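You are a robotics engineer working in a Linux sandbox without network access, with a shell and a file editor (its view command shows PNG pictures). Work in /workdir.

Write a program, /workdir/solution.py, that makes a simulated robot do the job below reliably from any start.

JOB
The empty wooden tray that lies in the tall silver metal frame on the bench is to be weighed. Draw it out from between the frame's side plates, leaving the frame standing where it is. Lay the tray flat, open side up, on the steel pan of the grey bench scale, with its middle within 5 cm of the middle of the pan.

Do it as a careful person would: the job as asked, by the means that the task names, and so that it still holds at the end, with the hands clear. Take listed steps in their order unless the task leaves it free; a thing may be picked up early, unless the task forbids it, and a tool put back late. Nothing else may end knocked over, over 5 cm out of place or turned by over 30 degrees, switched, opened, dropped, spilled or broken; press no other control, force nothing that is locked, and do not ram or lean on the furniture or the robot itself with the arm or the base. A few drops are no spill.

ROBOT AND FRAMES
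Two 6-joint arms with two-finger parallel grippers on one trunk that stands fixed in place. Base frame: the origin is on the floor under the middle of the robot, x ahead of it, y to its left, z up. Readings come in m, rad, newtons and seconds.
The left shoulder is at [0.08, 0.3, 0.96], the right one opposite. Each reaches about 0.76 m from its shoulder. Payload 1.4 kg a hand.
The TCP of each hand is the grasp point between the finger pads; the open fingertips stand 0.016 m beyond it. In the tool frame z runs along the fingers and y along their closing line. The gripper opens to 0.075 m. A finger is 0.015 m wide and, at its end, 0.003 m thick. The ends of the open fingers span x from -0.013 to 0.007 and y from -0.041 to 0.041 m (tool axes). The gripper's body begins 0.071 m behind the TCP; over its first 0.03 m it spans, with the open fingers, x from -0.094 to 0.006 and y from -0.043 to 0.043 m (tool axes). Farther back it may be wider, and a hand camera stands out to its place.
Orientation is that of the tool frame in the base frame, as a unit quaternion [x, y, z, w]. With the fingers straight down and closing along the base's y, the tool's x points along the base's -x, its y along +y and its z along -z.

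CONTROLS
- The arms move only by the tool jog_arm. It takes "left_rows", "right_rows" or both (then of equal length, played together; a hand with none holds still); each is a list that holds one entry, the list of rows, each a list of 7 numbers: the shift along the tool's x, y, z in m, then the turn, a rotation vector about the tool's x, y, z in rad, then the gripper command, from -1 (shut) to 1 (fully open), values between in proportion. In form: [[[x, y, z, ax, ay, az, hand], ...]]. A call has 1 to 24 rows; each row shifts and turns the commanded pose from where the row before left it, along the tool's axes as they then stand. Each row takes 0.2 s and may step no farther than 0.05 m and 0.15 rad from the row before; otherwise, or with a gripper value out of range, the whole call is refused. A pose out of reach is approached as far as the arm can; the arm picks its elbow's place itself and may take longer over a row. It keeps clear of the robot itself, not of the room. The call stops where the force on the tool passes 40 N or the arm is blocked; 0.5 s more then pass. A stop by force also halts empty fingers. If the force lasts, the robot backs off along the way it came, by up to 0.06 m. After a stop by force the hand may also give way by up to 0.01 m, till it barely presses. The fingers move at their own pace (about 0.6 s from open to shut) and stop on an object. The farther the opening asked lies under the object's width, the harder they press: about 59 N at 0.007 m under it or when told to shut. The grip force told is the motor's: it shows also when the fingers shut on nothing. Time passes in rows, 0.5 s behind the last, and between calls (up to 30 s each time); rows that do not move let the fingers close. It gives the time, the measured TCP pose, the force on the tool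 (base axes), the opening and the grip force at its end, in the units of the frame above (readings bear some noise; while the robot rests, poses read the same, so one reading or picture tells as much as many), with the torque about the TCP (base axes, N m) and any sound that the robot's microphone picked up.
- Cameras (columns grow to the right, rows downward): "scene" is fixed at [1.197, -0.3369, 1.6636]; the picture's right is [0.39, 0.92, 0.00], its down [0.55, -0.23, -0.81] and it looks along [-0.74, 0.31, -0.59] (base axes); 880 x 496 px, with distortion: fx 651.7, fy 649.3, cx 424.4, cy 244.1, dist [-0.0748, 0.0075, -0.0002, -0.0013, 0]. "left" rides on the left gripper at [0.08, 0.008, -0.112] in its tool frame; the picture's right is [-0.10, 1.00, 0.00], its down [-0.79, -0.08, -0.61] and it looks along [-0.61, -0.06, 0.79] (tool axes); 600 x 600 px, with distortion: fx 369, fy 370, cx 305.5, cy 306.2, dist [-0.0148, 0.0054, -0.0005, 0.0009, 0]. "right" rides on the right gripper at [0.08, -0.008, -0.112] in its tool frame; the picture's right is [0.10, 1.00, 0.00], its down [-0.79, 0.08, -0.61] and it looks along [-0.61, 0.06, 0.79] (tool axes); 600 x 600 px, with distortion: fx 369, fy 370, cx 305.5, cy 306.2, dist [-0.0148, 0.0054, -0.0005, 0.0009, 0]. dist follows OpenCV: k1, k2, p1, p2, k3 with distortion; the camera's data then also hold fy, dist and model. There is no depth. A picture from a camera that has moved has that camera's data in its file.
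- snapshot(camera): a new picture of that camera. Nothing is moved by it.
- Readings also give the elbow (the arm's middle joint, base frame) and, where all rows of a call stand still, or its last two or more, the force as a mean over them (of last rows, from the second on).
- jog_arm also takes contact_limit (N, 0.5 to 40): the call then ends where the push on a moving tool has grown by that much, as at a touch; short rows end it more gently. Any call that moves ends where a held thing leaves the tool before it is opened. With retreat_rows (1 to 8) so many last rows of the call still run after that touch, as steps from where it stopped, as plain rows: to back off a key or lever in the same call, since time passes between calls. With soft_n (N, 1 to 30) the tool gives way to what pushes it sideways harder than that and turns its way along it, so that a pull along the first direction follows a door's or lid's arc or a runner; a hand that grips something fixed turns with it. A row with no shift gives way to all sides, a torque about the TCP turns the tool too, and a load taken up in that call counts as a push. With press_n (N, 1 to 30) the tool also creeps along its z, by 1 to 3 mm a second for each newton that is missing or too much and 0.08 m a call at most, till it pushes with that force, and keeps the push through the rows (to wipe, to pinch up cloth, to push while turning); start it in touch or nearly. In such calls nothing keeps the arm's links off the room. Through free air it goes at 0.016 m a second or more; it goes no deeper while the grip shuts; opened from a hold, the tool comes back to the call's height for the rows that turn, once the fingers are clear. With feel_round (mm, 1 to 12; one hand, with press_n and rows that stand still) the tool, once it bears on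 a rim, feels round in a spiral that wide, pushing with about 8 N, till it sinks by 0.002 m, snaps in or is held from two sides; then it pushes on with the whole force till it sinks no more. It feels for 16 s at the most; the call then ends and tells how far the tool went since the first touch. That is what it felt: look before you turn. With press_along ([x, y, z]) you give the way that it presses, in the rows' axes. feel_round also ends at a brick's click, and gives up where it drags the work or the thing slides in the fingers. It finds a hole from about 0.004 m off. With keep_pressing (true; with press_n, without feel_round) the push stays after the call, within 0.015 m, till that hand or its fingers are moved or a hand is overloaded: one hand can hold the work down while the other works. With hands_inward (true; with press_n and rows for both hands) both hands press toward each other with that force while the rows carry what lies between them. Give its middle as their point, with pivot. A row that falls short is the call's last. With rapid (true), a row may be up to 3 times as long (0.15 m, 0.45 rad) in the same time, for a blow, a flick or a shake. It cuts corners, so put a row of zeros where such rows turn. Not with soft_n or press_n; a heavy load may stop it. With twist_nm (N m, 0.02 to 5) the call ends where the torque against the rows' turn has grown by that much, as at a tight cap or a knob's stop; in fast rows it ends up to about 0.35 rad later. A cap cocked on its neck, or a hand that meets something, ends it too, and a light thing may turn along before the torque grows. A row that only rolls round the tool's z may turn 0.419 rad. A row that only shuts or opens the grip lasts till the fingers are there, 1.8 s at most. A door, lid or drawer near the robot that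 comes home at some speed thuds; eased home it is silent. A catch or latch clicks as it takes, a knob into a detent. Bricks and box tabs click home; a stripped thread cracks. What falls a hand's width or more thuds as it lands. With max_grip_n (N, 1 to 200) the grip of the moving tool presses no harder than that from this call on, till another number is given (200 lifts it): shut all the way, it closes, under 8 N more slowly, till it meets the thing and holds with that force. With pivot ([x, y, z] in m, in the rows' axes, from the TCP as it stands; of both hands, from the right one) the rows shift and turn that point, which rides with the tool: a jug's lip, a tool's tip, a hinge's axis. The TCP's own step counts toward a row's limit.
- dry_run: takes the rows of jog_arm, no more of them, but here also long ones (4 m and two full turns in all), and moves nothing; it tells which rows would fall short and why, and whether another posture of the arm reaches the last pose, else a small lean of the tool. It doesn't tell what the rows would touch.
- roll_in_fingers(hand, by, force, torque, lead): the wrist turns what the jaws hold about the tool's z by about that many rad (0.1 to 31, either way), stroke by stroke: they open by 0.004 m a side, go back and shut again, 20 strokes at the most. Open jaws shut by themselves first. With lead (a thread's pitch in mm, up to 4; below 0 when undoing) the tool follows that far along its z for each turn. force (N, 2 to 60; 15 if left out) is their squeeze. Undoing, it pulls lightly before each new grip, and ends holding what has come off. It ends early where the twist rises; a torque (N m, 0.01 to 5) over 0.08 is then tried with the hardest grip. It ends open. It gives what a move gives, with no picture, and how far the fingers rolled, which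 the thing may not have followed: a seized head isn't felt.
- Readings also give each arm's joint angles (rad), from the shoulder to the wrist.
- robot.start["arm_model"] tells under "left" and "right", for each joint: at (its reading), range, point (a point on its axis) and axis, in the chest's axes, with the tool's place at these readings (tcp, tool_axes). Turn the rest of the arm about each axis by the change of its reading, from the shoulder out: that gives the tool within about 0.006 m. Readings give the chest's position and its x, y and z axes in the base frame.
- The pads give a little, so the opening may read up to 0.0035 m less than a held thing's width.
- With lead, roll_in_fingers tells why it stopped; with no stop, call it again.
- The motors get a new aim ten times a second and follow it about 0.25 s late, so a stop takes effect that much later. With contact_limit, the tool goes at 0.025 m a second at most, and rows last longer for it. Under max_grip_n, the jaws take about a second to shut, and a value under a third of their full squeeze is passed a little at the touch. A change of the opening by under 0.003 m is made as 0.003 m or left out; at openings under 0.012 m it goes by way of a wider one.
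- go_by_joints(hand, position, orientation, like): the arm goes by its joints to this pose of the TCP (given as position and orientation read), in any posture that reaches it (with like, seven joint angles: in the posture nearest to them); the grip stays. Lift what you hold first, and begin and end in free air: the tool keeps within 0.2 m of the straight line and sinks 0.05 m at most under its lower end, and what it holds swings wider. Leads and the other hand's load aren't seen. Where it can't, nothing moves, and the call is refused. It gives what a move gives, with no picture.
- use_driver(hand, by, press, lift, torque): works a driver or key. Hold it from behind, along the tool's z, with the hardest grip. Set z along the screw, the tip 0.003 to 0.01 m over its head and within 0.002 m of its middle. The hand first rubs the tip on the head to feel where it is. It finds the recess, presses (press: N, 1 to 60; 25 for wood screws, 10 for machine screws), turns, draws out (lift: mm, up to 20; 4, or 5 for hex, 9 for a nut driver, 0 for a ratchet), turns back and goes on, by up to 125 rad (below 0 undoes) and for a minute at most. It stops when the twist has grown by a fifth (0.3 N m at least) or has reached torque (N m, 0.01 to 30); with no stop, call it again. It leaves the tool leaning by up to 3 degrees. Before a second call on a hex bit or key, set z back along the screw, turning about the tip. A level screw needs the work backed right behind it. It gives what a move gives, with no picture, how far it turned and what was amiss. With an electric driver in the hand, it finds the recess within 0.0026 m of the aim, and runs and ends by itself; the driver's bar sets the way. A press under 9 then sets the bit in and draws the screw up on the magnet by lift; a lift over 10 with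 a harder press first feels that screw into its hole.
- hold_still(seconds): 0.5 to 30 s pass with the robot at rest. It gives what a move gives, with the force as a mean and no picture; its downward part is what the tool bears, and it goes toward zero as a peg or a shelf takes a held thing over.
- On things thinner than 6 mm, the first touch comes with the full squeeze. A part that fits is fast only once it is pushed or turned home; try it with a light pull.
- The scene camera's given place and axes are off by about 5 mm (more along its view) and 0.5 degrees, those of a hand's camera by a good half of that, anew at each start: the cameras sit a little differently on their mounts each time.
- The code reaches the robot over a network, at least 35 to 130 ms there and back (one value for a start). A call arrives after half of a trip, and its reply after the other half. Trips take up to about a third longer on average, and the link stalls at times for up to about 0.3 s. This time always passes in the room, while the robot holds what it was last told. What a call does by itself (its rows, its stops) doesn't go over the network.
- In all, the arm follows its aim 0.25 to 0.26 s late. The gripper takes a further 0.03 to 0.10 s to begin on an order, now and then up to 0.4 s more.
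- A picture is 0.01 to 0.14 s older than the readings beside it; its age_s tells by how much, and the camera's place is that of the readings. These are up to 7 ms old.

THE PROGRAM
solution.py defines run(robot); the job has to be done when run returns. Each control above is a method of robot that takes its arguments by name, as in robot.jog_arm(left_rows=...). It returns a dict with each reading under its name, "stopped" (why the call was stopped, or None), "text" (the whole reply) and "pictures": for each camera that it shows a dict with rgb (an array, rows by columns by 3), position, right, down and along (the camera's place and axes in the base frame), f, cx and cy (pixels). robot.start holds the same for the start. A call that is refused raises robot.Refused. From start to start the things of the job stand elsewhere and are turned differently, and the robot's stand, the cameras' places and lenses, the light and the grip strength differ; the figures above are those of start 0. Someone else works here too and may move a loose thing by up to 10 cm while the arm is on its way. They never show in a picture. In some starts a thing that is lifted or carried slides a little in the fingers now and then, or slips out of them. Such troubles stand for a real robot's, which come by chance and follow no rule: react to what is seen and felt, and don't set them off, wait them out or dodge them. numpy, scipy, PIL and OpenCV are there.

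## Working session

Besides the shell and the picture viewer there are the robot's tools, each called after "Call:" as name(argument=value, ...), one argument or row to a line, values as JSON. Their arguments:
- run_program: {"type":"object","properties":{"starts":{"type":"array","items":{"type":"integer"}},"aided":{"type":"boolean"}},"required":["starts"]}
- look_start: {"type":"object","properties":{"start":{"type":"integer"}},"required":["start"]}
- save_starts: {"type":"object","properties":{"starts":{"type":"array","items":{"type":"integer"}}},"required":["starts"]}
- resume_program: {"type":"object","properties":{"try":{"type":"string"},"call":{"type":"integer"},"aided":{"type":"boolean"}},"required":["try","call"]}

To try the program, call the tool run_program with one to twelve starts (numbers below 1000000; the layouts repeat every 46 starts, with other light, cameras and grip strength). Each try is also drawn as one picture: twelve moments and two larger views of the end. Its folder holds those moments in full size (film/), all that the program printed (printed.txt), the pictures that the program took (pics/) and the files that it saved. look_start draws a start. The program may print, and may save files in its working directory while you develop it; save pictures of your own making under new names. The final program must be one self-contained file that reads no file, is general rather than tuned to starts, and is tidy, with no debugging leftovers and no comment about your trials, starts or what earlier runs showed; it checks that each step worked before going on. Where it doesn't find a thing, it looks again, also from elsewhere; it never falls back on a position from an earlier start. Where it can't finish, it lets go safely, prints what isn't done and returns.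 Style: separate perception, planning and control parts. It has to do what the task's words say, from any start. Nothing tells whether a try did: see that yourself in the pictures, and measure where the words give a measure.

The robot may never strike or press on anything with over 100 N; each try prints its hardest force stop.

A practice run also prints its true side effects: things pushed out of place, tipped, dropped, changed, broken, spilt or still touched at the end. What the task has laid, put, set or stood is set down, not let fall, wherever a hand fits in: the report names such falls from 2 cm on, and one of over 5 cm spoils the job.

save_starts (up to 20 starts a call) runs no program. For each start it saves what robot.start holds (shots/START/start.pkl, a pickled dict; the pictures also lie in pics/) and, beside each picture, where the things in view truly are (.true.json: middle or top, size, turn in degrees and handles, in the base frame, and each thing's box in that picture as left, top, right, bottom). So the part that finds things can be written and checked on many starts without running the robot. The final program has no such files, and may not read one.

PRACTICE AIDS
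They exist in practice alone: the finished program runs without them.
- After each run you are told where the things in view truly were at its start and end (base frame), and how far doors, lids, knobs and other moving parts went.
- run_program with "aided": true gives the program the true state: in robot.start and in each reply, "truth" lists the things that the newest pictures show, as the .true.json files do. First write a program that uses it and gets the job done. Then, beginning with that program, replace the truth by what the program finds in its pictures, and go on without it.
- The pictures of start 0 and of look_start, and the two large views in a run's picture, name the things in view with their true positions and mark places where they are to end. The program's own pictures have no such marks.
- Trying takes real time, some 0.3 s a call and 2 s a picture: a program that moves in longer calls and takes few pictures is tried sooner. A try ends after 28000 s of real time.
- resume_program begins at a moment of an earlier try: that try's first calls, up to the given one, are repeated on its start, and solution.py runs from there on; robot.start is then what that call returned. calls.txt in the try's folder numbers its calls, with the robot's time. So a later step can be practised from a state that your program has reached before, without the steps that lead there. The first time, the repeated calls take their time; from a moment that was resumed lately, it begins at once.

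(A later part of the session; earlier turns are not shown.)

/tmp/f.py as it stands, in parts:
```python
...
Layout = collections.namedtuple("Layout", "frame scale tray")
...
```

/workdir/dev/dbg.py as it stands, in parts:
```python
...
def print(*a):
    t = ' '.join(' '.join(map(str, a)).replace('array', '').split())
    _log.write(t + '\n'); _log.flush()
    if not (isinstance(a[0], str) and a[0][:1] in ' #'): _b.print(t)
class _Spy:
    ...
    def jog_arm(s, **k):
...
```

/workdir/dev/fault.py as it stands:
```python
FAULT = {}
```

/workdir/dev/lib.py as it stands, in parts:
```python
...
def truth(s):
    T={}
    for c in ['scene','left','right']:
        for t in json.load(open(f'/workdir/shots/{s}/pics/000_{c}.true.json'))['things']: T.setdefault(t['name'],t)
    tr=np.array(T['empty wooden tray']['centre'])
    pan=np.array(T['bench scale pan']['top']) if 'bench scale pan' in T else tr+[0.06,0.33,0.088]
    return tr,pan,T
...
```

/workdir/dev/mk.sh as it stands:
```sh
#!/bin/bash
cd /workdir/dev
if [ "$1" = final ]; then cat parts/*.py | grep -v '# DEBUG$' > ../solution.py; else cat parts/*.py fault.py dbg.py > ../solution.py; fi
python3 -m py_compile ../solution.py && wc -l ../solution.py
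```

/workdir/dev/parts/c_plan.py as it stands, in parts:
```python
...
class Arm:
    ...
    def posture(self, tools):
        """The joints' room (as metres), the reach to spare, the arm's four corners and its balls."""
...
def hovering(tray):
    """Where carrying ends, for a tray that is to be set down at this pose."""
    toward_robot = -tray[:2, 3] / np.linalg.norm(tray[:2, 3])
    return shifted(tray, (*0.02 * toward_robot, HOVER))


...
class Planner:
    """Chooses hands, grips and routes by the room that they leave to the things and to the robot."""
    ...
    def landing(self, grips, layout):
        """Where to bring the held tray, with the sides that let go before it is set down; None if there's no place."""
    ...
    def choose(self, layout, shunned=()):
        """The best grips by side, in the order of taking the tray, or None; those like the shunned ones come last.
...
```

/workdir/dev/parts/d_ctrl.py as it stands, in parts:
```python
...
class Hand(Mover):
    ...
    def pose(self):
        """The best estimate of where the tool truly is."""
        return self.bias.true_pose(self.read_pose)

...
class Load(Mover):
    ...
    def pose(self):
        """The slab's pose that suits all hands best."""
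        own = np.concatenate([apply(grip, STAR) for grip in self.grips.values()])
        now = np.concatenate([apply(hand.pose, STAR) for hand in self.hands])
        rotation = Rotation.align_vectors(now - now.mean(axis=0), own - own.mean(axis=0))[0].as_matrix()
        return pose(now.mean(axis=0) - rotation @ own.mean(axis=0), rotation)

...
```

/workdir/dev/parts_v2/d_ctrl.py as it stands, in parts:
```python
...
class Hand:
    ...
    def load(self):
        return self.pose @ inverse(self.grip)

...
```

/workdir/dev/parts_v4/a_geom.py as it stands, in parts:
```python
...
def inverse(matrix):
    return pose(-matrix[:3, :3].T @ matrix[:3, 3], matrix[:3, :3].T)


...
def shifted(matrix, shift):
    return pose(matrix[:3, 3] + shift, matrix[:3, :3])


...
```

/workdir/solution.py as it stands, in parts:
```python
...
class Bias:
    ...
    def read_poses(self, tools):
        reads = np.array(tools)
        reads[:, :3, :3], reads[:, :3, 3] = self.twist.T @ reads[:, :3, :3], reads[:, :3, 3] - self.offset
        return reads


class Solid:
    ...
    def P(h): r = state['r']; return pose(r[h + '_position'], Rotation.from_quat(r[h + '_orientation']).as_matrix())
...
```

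Call:
resume_program(
  try="033_start69",
  call=65,
  aided=true,
)

```text
start 69: the program ran to its end; ended at 158 s after 15 calls; force stops 0; side effects: empty tray is still touched; picture: runs/035_start69/film.png
truly, at the start (base frame, m): empty wooden tray middle [0.68, -0.276, 0.897], turned -90.0 degrees; bench scale pan top [0.74, 0.054, 0.985], turned -90.0 degrees; left bench drawer middle [0.549, 0.4, 0.752], slid to 0.0 (shut 0.0, open 0.36); right bench drawer middle [0.549, -0.5, 0.752], slid to 0.0 (shut 0.0, open 0.36); bench scale tare button middle [0.546, -0.006, 0.944], slid to -0.0 (shut 0.0, open 0.002); metal frame middle [0.68, -0.276, 1.045], turned -90.0 degrees
truly, at the end (base frame, m): empty wooden tray middle [0.561, 0.046, 1.025], turned -69.0 degrees; bench scale pan top [0.74, 0.054, 0.985], turned -90.0 degrees; bench scale tare button middle [0.546, -0.006, 0.944], slid to -0.0 (shut 0.0, open 0.002); bench scale middle [0.72, 0.054, 1.06], turned -90.0 degrees; metal frame middle [0.68, -0.276, 1.045], turned -90.0 degrees
truly, parts that move: left bench drawer slides from 0 (shut) to 360 (open) mm: 0 at the start, 0 to 0 on the way, 0 at the end; right bench drawer slides from 0 (shut) to 360 (open) mm: 0 at the start, 0 to 0 on the way, 0 at the end; bench scale tare button slides from 0 (shut) to 2 (open) mm: -0 at the start, -0 to -0 on the way, -0 at the end
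snap None [([0.686, 0.044, 1.035], 3)]
move 150.2 ([0.523, 0.046, 1.045], [0.35, 0.56, 0.0, 1.03, 0.85, 0.93, -0.6]) ([0.58, -0.048, 1.05], [0.46, 0.58, 0.0, 1.03, 0.61, 1.63, 0.1]) 
snap None [([0.655, 0.055, 1.035], 2)]
move 151.2 ([0.525, 0.041, 1.05], [0.35, 0.56, 0.0, 1.03, 0.83, 0.92, -0.61]) ([0.576, -0.053, 1.029], [0.46, 0.61, 0.0, 1.03, 0.64, 1.65, 0.1]) 
snap None [([0.654, 0.048, 1.036], 2)]
move 152.9 ([0.521, 0.044, 1.042], [0.36, 0.56, 0.0, 1.04, 0.85, 0.93, -0.62]) ([0.583, -0.046, 1.058], [0.46, 0.58, 0.0, 1.03, 0.58, 1.63, 0.12]) 
snap None [([0.65, 0.051, 1.026], 2)]
move 154.3 ([0.476, 0.04, 1.041], [0.4, 0.37, 0.0, 1.33, 0.73, 0.95, -0.58]) ([0.536, -0.049, 1.056], [0.5, 0.38, 0.0, 1.32, 0.49, 1.67, 0.15]) 
snap None [([0.604, 0.046, 1.024], 3)]
move 155.2 ([0.476, 0.04, 1.041], [0.4, 0.37, 0.0, 1.33, 0.73, 0.95, -0.58]) ([0.536, -0.049, 1.056], [0.5, 0.38, 0.0, 1.32, 0.49, 1.67, 0.14]) 
snap None [([0.604, 0.046, 1.024], 3)]
move 156.6 ([0.432, 0.04, 1.041], [0.45, 0.2, 0.0, 1.55, 0.65, 0.98, -0.54]) ([0.492, -0.049, 1.056], [0.56, 0.22, 0.0, 1.53, 0.44, 1.71, 0.18]) 
snap None [([0.561, 0.046, 1.025], 2)]
move 157.5 ([0.432, 0.04, 1.041], [0.45, 0.2, 0.0, 1.55, 0.65, 0.98, -0.54]) ([0.492, -0.048, 1.056], [0.56, 0.22, 0.0, 1.53, 0.44, 1.71, 0.18]) 
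snap None [([0.561, 0.046, 1.025], 2)]
[{'name': 'empty wooden tray', 'centre': [0.561, 0.046, 1.025], 'size': [0.146, 0.25, 0.027], 'yaw': -69.0, 'tilt': 2, 'foot_top_z': [1.006, 1.044]}]
```

```bash
cd /workdir/runs; python3 - <<'E'
import glob,re,numpy as np
for f in sorted(glob.glob('0[23]*_start*/dbg.txt')):
    t=open(f).read().split('\n')
    L=[np.array([float(x) for x in re.findall(r'-?\d+\.?\d*',l)]) for l in t if l.startswith('load ')]
    L=[l for l in L if len(l)==9]
    if not L: continue
    L=np.array(L); two=any(l.startswith('plan') and "'left'" in l and "'right'" in l for l in t)
    b=[l[6:] for l in t if l.startswith('borne')]
    print(f.split('/')[0], 'two' if two else 'one', 'dz %3.0f'%(np.abs(L[:,2]-L[:,8]).max()*1e3),'tilt %2.0f'%np.hypot(L[:,3],L[:,4]).max(),'slid',sum(l.startswith('slid') for l in t),'oor',sum('out of reach' in l for l in t), b[0] if b else '')
E
python3 - <<'E'
import pickle
s=pickle.load(open('/workdir/shots/69/start.pkl','rb'))
print(s['arm_model']['left']['range'], s['arm_model']['left']['at'])
E
```

```text
023_start15 two dz   6 tilt  3 slid 0 oor 2 [ 0. 7.4 11.4 16. 19.5 20.4 21.5]
024_start0 two dz  23 tilt  8 slid 1 oor 0 [ 0. 10.2 13.9 17.1 20.4 25.2 28.7 29.3 29.8]
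025_start12 two dz  14 tilt  6 slid 0 oor 0 [ 0. 2.8 13.8 15.9 17. 17.9]
025_start18 two dz  18 tilt  8 slid 1 oor 2 [ 0. 9. 20.9 29. 37.4 43.8 45.6 46.8 47.3]
025_start20 two dz   6 tilt  6 slid 0 oor 3 [0. 7.2 7.9 8.4 8.8]
025_start23 one dz  25 tilt  9 slid 2 oor 0 [ 0. 18. 21.4 24.2 27.6 31.3 34.2 38.1 42.4 45.6 48.4 53.3 56.7 60.6 61.7 62.1]
025_start7 two dz  22 tilt  6 slid 3 oor 0 [ 0. 8.8 11.6 14.8 17.5 21.1 22.6 22.9]
026_start47 two dz  10 tilt  5 slid 0 oor 2 [ 0. 6. 13. 15.4 15.7 16.2]
026_start48 two dz   6 tilt  2 slid 0 oor 0 [ 0. 10.7 16.5 25.9 29.4 28.7 29.3]
026_start49 two dz   4 tilt  3 slid 0 oor 0 [ 0. 3.7 9. 13.3 16.4 17.6 18.1]
026_start50 two dz  10 tilt  3 slid 0 oor 0 [ 0. 8.2 16.2 19.8 23.7 26.3 29.3 29.8]
026_start51 one dz  32 tilt 15 slid 2 oor 0 [ 0. 7.9 15.5 22.2 26.8 28. 28.1]
026_start52 two dz   6 tilt  4 slid 0 oor 0 [ 0. 7.6 13.8 18.2 20.1 20.6]
026_start59 two dz  27 tilt 10 slid 2 oor 2 [ 0. 7.3 13.9 17. 20.3 21.2 22. ]
026_start61 two dz  27 tilt 11 slid 1 oor 3 [ 0. 5.4 8.1 13.2 20.8 28.5 30.4 30.6 31.3]
026_start71 two dz   3 tilt  2 slid 0 oor 0 [ 0. 7.8 12.2 14.7 20.3 23.3 24.2 24.5]
026_start76 one dz   8 tilt  2 slid 0 oor 0 [ 0. 7.1 14.9 15.9 16.9 17.4]
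027_start13 two dz  10 tilt  3 slid 2 oor 4 [ 0. 4. 12.6 16.1 17.3 18.9]
027_start2 two dz  17 tilt  7 slid 1 oor 0 [ 0. 5. 11.4 17.7 22.2 22.6 23.5]
027_start30 two dz  25 tilt 10 slid 2 oor 2 [ 0. 11.4 21.8 23.8 25.8 29.2 33.1 37.2 42.2 45.4 45.6 46.3]
027_start5 one dz   7 tilt  5 slid 1 oor 0 [ 0. -0.2 9.1 13.1 13.1 14.1]
027_start8 two dz  10 tilt  3 slid 0 oor 1 [0. 2.5 4.2 6.1]
028_start53 two dz  11 tilt  5 slid 0 oor 0 [ 0. 5.2 14.8 19.3 20.2 20.6]
029_start46 two dz   6 tilt  4 slid 0 oor 1 [ 0. 1.6 9.1 12.8 14.6 15. ]
029_start55 two dz  15 tilt  3 slid 0 oor 2 [ 0. 2.4 9.7 14.6 14.6 14.7]
029_start56 two dz  21 tilt  3 slid 0 oor 3 [ 0. 5. 8.5 12.5 15.8 16.5 16.8]
029_start57 two dz  21 tilt  8 slid 1 oor 0 [ 0. 6.6 13.5 20.2 26.8 28.5 30.2 32.4]
029_start60 two dz   5 tilt  4 slid 0 oor 0 [ 0. 6.8 14.1 17.1 16. 17.6]
029_start62 two dz  12 tilt  2 slid 0 oor 1 [ 0. 15.6 18. 19.3 19.7]
029_start63 two dz  22 tilt  8 slid 3 oor 2 [ 0. 6.5 14.8 20.6 22.2 24.1 27.1]
029_start65 two dz  12 tilt  5 slid 1 oor 0 [ 0. 2.2 10.8 19.4 26.8 36. 42.2 45.4 45.8 46. ]
029_start69 two dz  37 tilt 23 slid 2 oor 2 [ 0. -0.5 7.5 16.2 19.9 20.3 20.1]
029_start70 two dz  22 tilt  8 slid 2 oor 0 [ 0. 5.6 13.2 17.6 21.7 25.3 27.6 27.7]
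029_start72 two dz   6 tilt  4 slid 1 oor 0 [ 0. 5.7 11.9 17.9 19.1 21.1 22. ]
029_start78 two dz  33 tilt 15 slid 2 oor 2 [ 0. 0. 6.3 10. 12. 13.9 16.5]
030_start54 two dz  10 tilt  5 slid 0 oor 0 [ 0. 2.8 11.4 17.8 24. 23.3 24.6]
030_start58 two dz   7 tilt  5 slid 0 oor 0 [ 0. 8.2 16.5 20.2 21. 22. ]
030_start60 two dz   6 tilt  7 slid 0 oor 0 [ 0. 6.7 13.6 20.3 21.6 21.3 22.1]
030_start63 two dz   6 tilt  5 slid 0 oor 0 [ 0. 9.9 15.7 17.8 19.7 20.2]
030_start64 two dz   7 tilt  3 slid 0 oor 0 [ 0. 7.1 15.3 21.1 26.5 26.1 27.5]
030_start66 two dz   6 tilt  2 slid 0 oor 0 [ 0. 7. 14.3 21.1 21.3 22.7 22.8]
030_start68 two dz   4 tilt  4 slid 0 oor 0 [ 0. 7.6 16. 19.2 20.1 21.1]
030_start73 two dz  23 tilt 10 slid 3 oor 0 [ 0. 10.9 15.1 15.9 17.1]
030_start74 two dz   5 tilt  3 slid 0 oor 1 [ 0. 8.6 13.2 14.4 15.1]
030_start77 two dz   7 tilt  1 slid 0 oor 0 [ 0. 8.7 12.1 16.9 18.4 18.9]
031_start1 two dz  10 tilt  6 slid 0 oor 3 [ 0. 10.2 19.9 24.9 26.6 27.4 28.5]
031_start10 two dz  23 tilt  3 slid 1 oor 1 [ 0. 6.7 12.6 16.9 20.7 25.9 27.6 29.6 32. ]
031_start15 two dz   8 tilt  4 slid 0 oor 0 [ 0. 9.1 14.6 19. 21.4 22.3 23.1]
031_start2 two dz  16 tilt  8 slid 2 oor 2 [ 0. 5.8 11.6 15.5 19.3 24. 28.4 31.8 35.8 40.4 44.5 47.6 52.6 55.8 56.2 56.9]
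031_start24 two dz  19 tilt  2 slid 0 oor 2 [ 0. 2.8 9.8 14.3 14.2 14.2]
031_start4 two dz  15 tilt  6 slid 2 oor 0 [ 0. 6.5 12.5 17.2 20.7 24.8 28.6 33.7 39.6 42.1 42.6 43.2]
032_start10 two dz  24 tilt  3 slid 1 oor 1 [ 0. 8.4 15.6 20.9 26.8 31.4 35.8 38.3 38.7 39.1]
032_start69 two dz  55 tilt 32 slid 5 oor 2 [ 0. 9.9 15.9 15.9 16. ]
033_start69 two dz  34 tilt 35 slid 2 oor 5 [0. 3.6 3.5 3.4]
[[-2.58309, 3.01942], [-1.53589, 2.05949], [0.0, 0.0], [0.03491, 3.05433], [-1.53589, 1.53589], [0.03491, 3.10669], [-2.05949, 2.05949]] [-0.00157, 0.13596, 0.0, 2.06403, 0.93672, 1.57568, -0.00419]
```

```bash
cd /workdir/dev; ./mk.sh; cat vis.py | head -30; cat > t18.py <<'E'
from vis import *
import sys,vis
from multiprocessing import Pool
vis.print=lambda *a:None
def one(s):
    tr,pan,_=L.truth(s); P=Planner(L.load(s))
    lay=Layout(pose([*tr[:2],.88]),pose(pan),pose(tr+[0,0,.0005]))
    G=P.choose(lay)
    if G is None: return f'{s} NONE'
    down,leaving=P.landing(G,lay); out=f'{s} pan {pan[:2]} '
    def rr(G,down):
        o=''
        for side,g in G.items():
            play,reach,_,_=P.arms[side].posture(np.array([hovering(down)@g,down@g,shifted(hovering(down),(0,0,.025))@g]))
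            o+=f' {side[0]} reach {(reach*1e3).round()} play {(play*5).round(2)}'
        return o+f' at {((inverse(lay.scale)@down)[:2,3]*1e3).round()}'
    out+=rr(G,down)
    if leaving:
        G1={k:v for k,v in G.items() if k not in leaving}; d1=P.landing(G1,lay._replace(tray=hovering(down)))[0]; out+=' THEN'+rr(G1,d1)
    return out
if __name__=='__main__':
    with Pool(4) as p:
        for o in p.imap(one,list(map(int,sys.argv[1:])) or list(range(34))+[69]): print(o,flush=True)
E
export OMP_NUM_THREADS=1; nproc; time python3 t18.py
```

```text
1692 ../solution.py
import sys; sys.path.insert(0,'/workdir/dev')
import glob,time
import lib as L
exec(''.join(open(f).read() for f in sorted(glob.glob('/workdir/dev/parts/*.py'))))
np.set_printoptions(precision=4,suppress=True,linewidth=170)
def show(pic,items,k=1,crop=None,src=None):
    im=np.clip(pic.rgb[:,:,::-1]*1.1,0,255).astype(np.uint8) if src is None else cv2.cvtColor((src*255).clip(0,255).astype(np.uint8),cv2.COLOR_GRAY2BGR)
    o=np.zeros(2)
    if crop is not None: im=im[crop[1]:crop[3],crop[0]:crop[2]]; o=np.array(crop[:2])
    im=cv2.resize(im,None,fx=k,fy=k,interpolation=cv2.INTER_CUBIC)
    for model,place,cam,others in items:
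        m=model.marks(place,cam,others); px,n=m.in_picture(pic,inverse(cam)@place)
        for u,kd in zip(px,m.kinds):
            u=((u+.5-o)*k-.5)
            if np.abs(u).max()<5000: cv2.circle(im,tuple(int(v) for v in np.round(u*16)),16,[(0,255,0),(255,255,0),(0,0,255)][kd],-1,cv2.LINE_AA,4)
    return im
def sheet(ims,n,name='a.jpg'):
    h=max(i.shape[0] for i in ims); w=max(i.shape[1] for i in ims); out=[]
    for i in ims:
        o=np.zeros((h,w,3),np.uint8); o[:i.shape[0],:i.shape[1]]=i; out.append(o)
    while len(out)%n: out.append(np.zeros((h,w,3),np.uint8))
    cv2.imwrite('/workdir/dev/'+name,np.vstack([np.hstack(out[i:i+n]) for i in range(0,len(out),n)]),[1,90])
1
0 pan [0.567 0.4  ]  l reach [213. 240. 190.] play [0.82 0.77 0.73] r reach [19. 24.  5.] play [0.69 0.79 0.45] at [-102. -130.] THEN l reach [136. 150. 117.] play [0.89 1.04 0.79] at [-8.  0.]
1 pan [0.69  0.089]  r reach [22. 28.  8.] play [0.75 0.84 0.53] l reach [15. 21.  0.] play [ 0.19  0.31 -0.07] at [-23.  -2.]
2 pan [0.574 0.3  ]  l reach [182. 202. 161.] play [0.92 0.95 0.83] r reach [20. 24.  6.] play [0.73 0.78 0.49] at [-54. -53.] THEN l reach [163. 180. 144.] play [0.97 1.06 0.87] at [-8.  0.]
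3 pan [0.541 0.35 ]  l reach [215. 243. 192.] play [0.79 0.76 0.7 ] r reach [22. 26.  8.] play [0.76 0.81 0.53] at [-89. -59.] THEN l reach [167. 185. 146.] play [0.9  1.04 0.81] at [-8.  0.]
4 pan [0.577 0.4  ]  l reach [216. 245. 193.] play [0.77 0.75 0.68] r reach [19. 23.  5.] play [0.72 0.77 0.46] at [-135.  -98.] THEN l reach [131. 144. 112.] play [0.89 1.04 0.79] at [-8.  0.]
5 pan [0.64  0.055]  r reach [13. 21. -2.] play [0.61 0.75 0.18] at [-8.  0.]
6 pan [0.558 0.35 ]  l reach [212. 240. 189.] play [0.84 0.77 0.74] r reach [21. 27.  6.] play [0.61 0.74 0.44] at [ -87. -103.] THEN l reach [158. 174. 138.] play [0.92 1.08 0.82] at [-8.  0.]
7 pan [0.674 0.2  ]  r reach [18. 24.  4.] play [0.67 0.79 0.41] l reach [58. 66. 42.] play [0.82 0.95 0.7 ] at [-62. -44.] THEN l reach [15. 20.  1.] play [0.66 0.74 0.29] at [-8.  0.]
8 pan [0.615 0.15 ]  l reach [153. 172. 133.] play [0.91 1.08 0.81] r reach [19. 25.  5.] play [0.69 0.8  0.45] at [-62. -44.] THEN l reach [131. 145. 112.] play [0.95 1.11 0.85] at [-8.  0.]
9 pan [0.735 0.2  ]  r reach [13. 18. -1.] play [0.63 0.7  0.18] l reach [57. 66. 41.] play [0.48 0.6  0.36] at [-88. -60.] THEN l reach [30. 36. 15.] play [0.7  0.82 0.56] at [-8.  0.]
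10 pan [0.516 0.25 ]  r reach [25. 31. 10.] play [0.71 0.84 0.55] l reach [123. 140. 103.] play [0.21 0.35 0.1 ] at [-8.  0.]
11 pan [0.539 0.2  ]  r reach [18. 26.  3.] play [0.51 0.66 0.3 ] l reach [105. 118.  86.] play [0.15 0.28 0.04] at [-8.  0.]
12 pan [0.647 0.2  ]  r reach [ 9. 12. -5.] play [0.54 0.61 0.18] l reach [41. 52. 24.] play [0.46 0.61 0.32] at [-19. -10.]
13 pan [0.578 0.35 ]  l reach [204. 230. 182.] play [0.87 0.82 0.78] r reach [21. 26.  7.] play [0.67 0.79 0.49] at [ -89. -102.] THEN l reach [146. 161. 127.] play [0.93 1.08 0.83] at [-8.  0.]
14 pan [0.563 0.35 ]  l reach [210. 238. 187.] play [0.84 0.78 0.75] r reach [19. 25.  4.] play [0.6  0.72 0.41] at [ -88. -103.] THEN l reach [155. 171. 135.] play [0.92 1.08 0.82] at [-8.  0.]
15 pan [0.665 0.15 ]  r reach [14. 19.  0.] play [0.64 0.72 0.23] l reach [29. 38. 12.] play [0.21 0.34 0.05] at [-20.  -9.]
16 pan [0.69  0.296]  l reach [162. 180. 142.] play [0.95 1.06 0.85] r reach [18. 22.  4.] play [0.63 0.74 0.43] at [-124. -110.] THEN l reach [80. 89. 64.] play [0.91 1.04 0.8 ] at [-8.  0.]
17 pan [0.555 0.35 ]  l reach [213. 241. 190.] play [0.83 0.76 0.74] r reach [23. 29.  8.] play [0.63 0.75 0.46] at [ -87. -103.] THEN l reach [160. 176. 139.] play [0.91 1.08 0.82] at [-8.  0.]
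18 pan [0.606 0.3  ]  l reach [194. 218. 172.] play [0.9  0.88 0.8 ] r reach [25. 31. 10.] play [0.58 0.7  0.42] at [-95. -96.] THEN l reach [139. 154. 120.] play [0.96 1.11 0.86] at [-8.  0.]
19 pan [0.554 0.45 ]  r reach [27. 34. 12.] play [0.7  0.83 0.55] l reach [205. 233. 182.] play [0.8 0.8 0.7] at [-156. -135.] THEN l reach [62. 69. 46.] play [0.8  0.92 0.68] at [-8.  0.]
20 pan [0.597 0.3  ]  l reach [179. 199. 158.] play [0.92 0.96 0.82] r reach [19. 24.  5.] play [0.72 0.79 0.45] at [-75. -75.] THEN l reach [145. 160. 126.] play [0.96 1.11 0.86] at [-8.  0.]
21 pan [0.557 0.35 ]  l reach [213. 240. 190.] play [0.83 0.77 0.74] r reach [22. 28.  7.] play [0.62 0.74 0.45] at [ -87. -103.] THEN l reach [158. 175. 138.] play [0.92 1.08 0.82] at [-8.  0.]
22 pan [0.581 0.25 ]  r reach [14. 19.  0.] play [0.64 0.72 0.26] l reach [47. 61. 30.] play [0.24 0.4  0.11] at [-18. -11.]
23 pan [0.74  0.054]  r reach [14. 18.  1.] play [0.65 0.71 0.29] at [-21.  -7.]
24 pan [0.725 0.15 ]  r reach [15. 21.  1.] play [0.66 0.75 0.31] l reach [22. 28.  6.] play [0.18 0.3  0.01] at [-66. -39.] THEN l reach [29. 35. 14.] play [0.72 0.85 0.58] at [-8.  0.]
25 pan [0.564 0.4  ]  l reach [225. 255. 202.] play [0.76 0.7  0.67] r reach [18. 22.  4.] play [0.7  0.76 0.42] at [-133.  -99.] THEN l reach [142. 156. 123.] play [0.91 1.06 0.81] at [-8.  0.]
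26 pan [0.523 0.25 ]  r reach [29. 36. 14.] play [0.71 0.85 0.56] l reach [123. 141. 102.] play [0.2  0.34 0.1 ] at [-21.  -7.]
27 pan [0.69  0.088]  r reach [22. 28.  8.] play [0.75 0.84 0.53] l reach [15. 21. -0.] play [ 0.19  0.31 -0.1 ] at [-23.  -2.]
28 pan [0.684 0.2  ]  r reach [21. 26.  7.] play [0.75 0.82 0.5 ] l reach [60. 69. 44.] play [0.83 0.97 0.71] at [-63. -44.] THEN l reach [20. 24.  6.] play [0.73 0.79 0.47] at [-8.  0.]
29 pan [0.562 0.35 ]  l reach [211. 238. 188.] play [0.84 0.78 0.75] r reach [19. 25.  4.] play [0.6  0.72 0.41] at [ -87. -103.] THEN l reach [155. 172. 136.] play [0.92 1.08 0.82] at [-8.  0.]
30 pan [0.527 0.1  ]  r reach [ 9. 20. -6.] play [0.44 0.64 0.18] at [-8.  0.]
31 pan [0.604 0.2  ]  r reach [23. 29.  9.] play [0.75 0.85 0.55] l reach [26. 38.  9.] play [ 0.15  0.31 -0.03] at [-19. -10.]
32 pan [0.718 0.3  ]  l reach [186. 208. 164.] play [0.92 0.92 0.83] r reach [17. 22.  3.] play [0.6  0.72 0.38] at [-190.  -83.] THEN l reach [58. 65. 43.] play [0.86 0.98 0.75] at [-8.  0.]
33 pan [0.567 0.4  ]  l reach [225. 254. 201.] play [0.76 0.71 0.68] r reach [17. 21.  3.] play [0.68 0.74 0.38] at [-134.  -99.] THEN l reach [141. 154. 122.] play [0.91 1.06 0.81] at [-8.  0.]
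69 pan [0.74  0.054]  r reach [15. 18.  1.] play [0.65 0.71 0.3 ] at [-21.  -7.]
real	4m21.066s
user	8m5.959s
sys	0m22.935s
```

```bash
cd /workdir/runs; python3 - <<'E'
import glob,re,numpy as np
out=[]
for f in sorted(glob.glob('02[6-9]*_start*/dbg.txt')+glob.glob('03[0-2]*_start*/dbg.txt')):
    z0={};last={};res=None;t=open(f).read().split('\n')
    for l in t:
        if l.startswith('borne'):
            res={h:round((last[h]-z0[h]-0.101)*1e3) for h in z0}; break
        for m in re.finditer(r'([lr])\d+ \[([^\]]*)\](?: C\[[^\]]*\])? F \[[^\]]*\] o ([\d.]+) (\d+)',l):
            h=m[1];z=float(m[2].split()[2]);o=float(m[3])
            if o<0.01: z0.setdefault(h,z); last[h]=z
            else: z0.pop(h,None)
    if res: out.append(f.split('/')[0][9:]+':'+','.join(f'{h}{v}' for h,v in res.items()))
print('  '.join(out))
E
```

```text
47:r3,l-3  48:l-7  49:l-1  50:l-6  51:r6  52:l0  59:l3  61:r12  71:l-8  76:r3  13:l-95,r-104  2:r9,l7  30:l12,r18  5:l-96  8:l-105  53:l-2  46:l2  55:l1  56:r-2,l6  57:l-8  60:l0  62:l5  63:l2  65:l1  69:l3  70:l-3  72:r13,l6  78:l-2  54:l-2  58:l-3  60:l2  63:l-4  64:l-4  66:l-1  68:r3,l-2  73:r4,l-2  74:l-1  77:r2,l-3  1:r11,l9  10:r5,l-16  15:r4,l-5  2:l-10  24:l2  4:l3  10:r3,l-8  69:r77,l9
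```

```bash
cd /workdir/runs/033_start69; grep -A7 "^#103 \|^#108 \|^#113 \|^#114 \|^#126 " dbg.txt | grep "snap\|tray fit" | cut -c1-150; grep -h "tray fit" ../02[6-9]*/dbg.txt ../03[0-2]*/dbg.txt | python3 -c "
import sys,re,numpy as np
L=[[float(x) for x in re.findall(r'-?\d+\.?\d*|nan',l)] for l in sys.stdin]
L=np.array([l for l in L if len(l)==6])
ok=(L[:,3]>.4)&(L[:,4]>30)&(L[:,5]>.4)
for nm,m in (('pan',L[:,2]>.95),('low',L[:,2]<.95)):
    a=L[ok&m]; print(nm,len(a),np.percentile(a[:,3],[0,5,25,50,100]),np.percentile(a[:,4],[0,5,25,50,100]))
"
```

```text
#103 snap scene tray [0.764, 0.154, 0.998] -66.0 0
tray fit [ 0.661 -0.272 0.897] 0.17 26 0.0
tray fit [0.748 0.144 0.996] 0.92 202 0.98
tray fit [0.897 0.199 0.894] 0.78 126 0.8
#108 snap scene tray [0.764, 0.154, 0.998] -66.0 0
tray fit [ 0.789 -0.328 0.897] 0.18 34 0.0
tray fit [0.747 0.143 0.996] 0.89 184 0.97
tray fit [0.829 0.225 0.893] 0.95 159 0.98
#113 snap scene tray [0.764, 0.154, 0.998] -66.0 0
tray fit [ 0.79 -0.328 0.897] 0.18 35 0.0
tray fit [0.748 0.144 0.995] 0.93 201 0.98
tray fit [0.829 0.226 0.893] 0.94 159 0.99
#114 snap scene tray [0.764, 0.154, 0.998] -66.0 0
tray fit [ 0.789 -0.328 0.898] 0.17 31 0.01
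tray fit [0.748 0.144 0.996] 0.94 205 0.98
tray fit [0.829 0.226 0.894] 0.93 157 0.98
#126 snap scene tray [0.764, 0.154, 0.998] -66.0 0
tray fit [ 0.79 -0.328 0.898] 0.16 28 0.01
tray fit [0.749 0.144 0.995] 0.9 223 0.99
tray fit [0.829 0.226 0.894] 0.89 157 0.99
pan 47 [0.58  0.713 0.81  0.89  1.   ] [ 94.  118.2 148.5 168.  245. ]
low 257 [0.5   0.584 0.68  0.75  0.99 ] [ 44.   91.8 121.  130.  229. ]
```

```bash
cd /workdir/dev; cat parts/a_geom.py > ../solution.py; cat >> ../solution.py <<'E'

np.set_printoptions(precision=3, suppress=True, linewidth=200)
def run(robot):
    state = {'r': robot.start}
    def P(h): r = state['r']; return pose(r[h + '_position'], Rotation.from_quat(r[h + '_orientation']).as_matrix())
    def move(d, n):
        rows = {h + '_rows': [[[*(P(h)[:3, :3].T @ np.array(d) / n).tolist(), 0, 0, 0, -1]] * n] for h in ('left', 'right')}
        r = state['r'] = robot.jog_arm(**rows)
        print(d, n, r['time'], *[(np.round(r[h + '_position'], 3).tolist(), round(r[h + '_joint angles'][3], 2)) for h in ('left', 'right')])
    Z = (0, 0, 0)
    for _ in range(3): move(Z, 1)
    move((-0.045, 0, -0.01), 12)
    for _ in range(4): move(Z, 1)
    move((0.03, 0, 0), 2)
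    for _ in range(3): move(Z, 1)
    move((-0.03, 0, 0), 2)
    for _ in range(3): move(Z, 1)
E
```

```text
(no output)
```

Call:
resume_program(
  try="033_start69",
  call=65,
)

```text
start 69: the program ran to its end; ended at 165 s after 16 calls; force stops 1, the hardest at 40 N; side effects: empty tray is still touched; picture: runs/036_start69/film.png
truly, at the start (base frame, m): empty wooden tray middle [0.68, -0.276, 0.897], turned -90.0 degrees; bench scale pan top [0.74, 0.054, 0.985], turned -90.0 degrees; left bench drawer middle [0.549, 0.4, 0.752], slid to 0.0 (shut 0.0, open 0.36); right bench drawer middle [0.549, -0.5, 0.752], slid to 0.0 (shut 0.0, open 0.36); bench scale tare button middle [0.546, -0.006, 0.944], slid to -0.0 (shut 0.0, open 0.002); metal frame middle [0.68, -0.276, 1.045], turned -90.0 degrees
truly, at the end (base frame, m): empty wooden tray middle [0.644, 0.05, 1.011], turned -68.0 degrees; bench scale pan top [0.74, 0.054, 0.985], turned -90.0 degrees; bench scale tare button middle [0.546, -0.006, 0.944], slid to -0.0 (shut 0.0, open 0.002); bench scale middle [0.72, 0.054, 1.06], turned -90.0 degrees; metal frame middle [0.68, -0.276, 1.045], turned -90.0 degrees; left bench drawer middle [0.549, 0.4, 0.752], slid to 0.0 (shut 0.0, open 0.36)
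truly, parts that move: left bench drawer slides from 0 (shut) to 360 (open) mm: 0 at the start, 0 to 0 on the way, 0 at the end; right bench drawer slides from 0 (shut) to 360 (open) mm: 0 at the start, 0 to 0 on the way, 0 at the end; bench scale tare button slides from 0 (shut) to 2 (open) mm: -0 at the start, -0 to -0 on the way, -0 at the end
(0, 0, 0) 1 149.7 ([0.559, 0.042, 1.05], 0.29) ([0.627, -0.045, 1.083], 0.41)
(0, 0, 0) 1 150.6 ([0.557, 0.042, 1.049], 0.29) ([0.623, -0.045, 1.054], 0.43)
(0, 0, 0) 1 151.4 ([0.556, 0.044, 1.047], 0.29) ([0.624, -0.042, 1.06], 0.43)
(-0.045, 0, -0.01) 12 154.4 ([0.517, 0.042, 1.034], 1.06) ([0.579, -0.045, 1.044], 1.05)
(0, 0, 0) 1 155.3 ([0.516, 0.042, 1.033], 1.06) ([0.578, -0.045, 1.044], 1.06)
(0, 0, 0) 1 156.1 ([0.516, 0.042, 1.033], 1.06) ([0.578, -0.045, 1.044], 1.06)
(0, 0, 0) 1 156.9 ([0.516, 0.042, 1.033], 1.06) ([0.578, -0.045, 1.044], 1.06)
(0, 0, 0) 1 157.7 ([0.516, 0.042, 1.033], 1.06) ([0.578, -0.045, 1.044], 1.06)
(0.03, 0, 0) 2 158.7 ([0.542, 0.043, 1.038], 0.79) ([0.604, -0.046, 1.048], 0.83)
(0, 0, 0) 1 159.6 ([0.542, 0.043, 1.038], 0.79) ([0.604, -0.046, 1.048], 0.83)
(0, 0, 0) 1 160.4 ([0.542, 0.043, 1.038], 0.79) ([0.604, -0.046, 1.048], 0.83)
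(0, 0, 0) 1 161.2 ([0.542, 0.043, 1.038], 0.79) ([0.604, -0.046, 1.048], 0.83)
(-0.03, 0, 0) 2 162.2 ([0.516, 0.043, 1.033], 1.05) ([0.578, -0.044, 1.044], 1.06)
(0, 0, 0) 1 163.0 ([0.516, 0.043, 1.033], 1.05) ([0.578, -0.044, 1.043], 1.06)
(0, 0, 0) 1 163.9 ([0.516, 0.043, 1.033], 1.05) ([0.578, -0.044, 1.043], 1.06)
(0, 0, 0) 1 164.7 ([0.516, 0.043, 1.033], 1.05) ([0.578, -0.044, 1.043], 1.06)
```

```bash
cd /workdir; python3 - <<'E'
s=open('solution.py').read()
i=s.index("    Z = (0, 0, 0)")
s=s[:i].replace("        print(d, n, r['time'], *[(np.round(r[h + '_position'], 3).tolist(), round(r[h + '_joint angles'][3], 2)) for h in ('left', 'right')])\n","        return r\n")+'''    Z = (0, 0, 0)
    def hold(tag):
        rs = [move(Z, 1) for _ in range(5)]
        print(tag, [round(rs[-1][h + '_joint angles'][3], 2) for h in ('left', 'right')], [round(r['right_position'][2] * 1e3) for r in rs], [round(r['left_position'][2] * 1e3) for r in rs], [r['stopped'] for r in rs if r['stopped']])
    hold('start')
    for k in range(5):
        move((-0.006, 0, -0.002), 3); hold('back')
        move((-0.03, 0, 0), 2); hold(' quick back')
        move((0.03, 0, 0), 2); hold(' quick out')
'''
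open('solution.py','w').write(s)
E
```

```text
(no output)
```

Call:
resume_program(
  try="033_start69",
  call=65,
)

```text
start 69: the program ran to its end; ended at 231 s after 95 calls; force stops 1, the hardest at 40 N; side effects: empty tray is still touched; picture: runs/037_start69/film.png
truly, at the start (base frame, m): empty wooden tray middle [0.68, -0.276, 0.897], turned -90.0 degrees; bench scale pan top [0.74, 0.054, 0.985], turned -90.0 degrees; left bench drawer middle [0.549, 0.4, 0.752], slid to 0.0 (shut 0.0, open 0.36); right bench drawer middle [0.549, -0.5, 0.752], slid to 0.0 (shut 0.0, open 0.36); bench scale tare button middle [0.546, -0.006, 0.944], slid to -0.0 (shut 0.0, open 0.002); metal frame middle [0.68, -0.276, 1.045], turned -90.0 degrees
truly, at the end (base frame, m): empty wooden tray middle [0.654, 0.05, 1.019], turned -68.0 degrees; bench scale tare button middle [0.546, -0.006, 0.944], slid to -0.0 (shut 0.0, open 0.002); bench scale middle [0.72, 0.054, 1.06], turned -90.0 degrees; metal frame middle [0.68, -0.276, 1.045], turned -90.0 degrees
truly, parts that move: left bench drawer slides from 0 (shut) to 360 (open) mm: 0 at the start, 0 to 0 on the way, 0 at the end; right bench drawer slides from 0 (shut) to 360 (open) mm: 0 at the start, 0 to 0 on the way, 0 at the end; bench scale tare button slides from 0 (shut) to 2 (open) mm: -0 at the start, -0 to -0 on the way, -0 at the end
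start [0.29, 0.43] [1083, 1054, 1060, 1059, 1059] [1050, 1049, 1047, 1047, 1047] ['stopped in row 1 (right hand): the force on the tool passed its limit at 40 N (the readings are from after the stop); the commanded pose is now the measured one']
back [0.55, 0.6] [1049, 1049, 1048, 1048, 1048] [1039, 1039, 1039, 1039, 1039] []
 quick back [0.94, 0.94] [1048, 1048, 1048, 1048, 1048] [1039, 1039, 1039, 1039, 1039] []
 quick out [0.55, 0.65] [1058, 1058, 1058, 1058, 1058] [1047, 1047, 1047, 1048, 1048] []
back [0.66, 0.7] [1047, 1047, 1047, 1047, 1047] [1037, 1037, 1037, 1037, 1037] []
 quick back [1.0, 0.99] [1047, 1047, 1047, 1046, 1046] [1037, 1037, 1037, 1037, 1037] []
 quick out [0.68, 0.75] [1052, 1053, 1053, 1053, 1053] [1043, 1043, 1043, 1043, 1043] []
back [0.77, 0.8] [1045, 1045, 1045, 1045, 1045] [1034, 1034, 1034, 1034, 1034] []
 quick back [1.06, 1.06] [1045, 1045, 1045, 1045, 1045] [1035, 1035, 1035, 1035, 1035] []
 quick out [0.79, 0.82] [1053, 1053, 1053, 1053, 1053] [1043, 1043, 1043, 1043, 1043] []
back [0.85, 0.87] [1043, 1043, 1043, 1043, 1043] [1033, 1033, 1033, 1033, 1033] []
 quick back [1.1, 1.11] [1044, 1044, 1044, 1044, 1044] [1034, 1034, 1034, 1034, 1034] []
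 quick out [0.87, 0.89] [1052, 1052, 1052, 1052, 1052] [1041, 1041, 1041, 1041, 1041] []
back [0.92, 0.93] [1042, 1042, 1042, 1042, 1042] [1032, 1032, 1032, 1032, 1032] []
 quick back [1.16, 1.16] [1042, 1042, 1042, 1042, 1042] [1032, 1032, 1032, 1032, 1032] []
 quick out [0.95, 0.96] [1049, 1049, 1049, 1049, 1049] [1039, 1039, 1039, 1039, 1039] []
```

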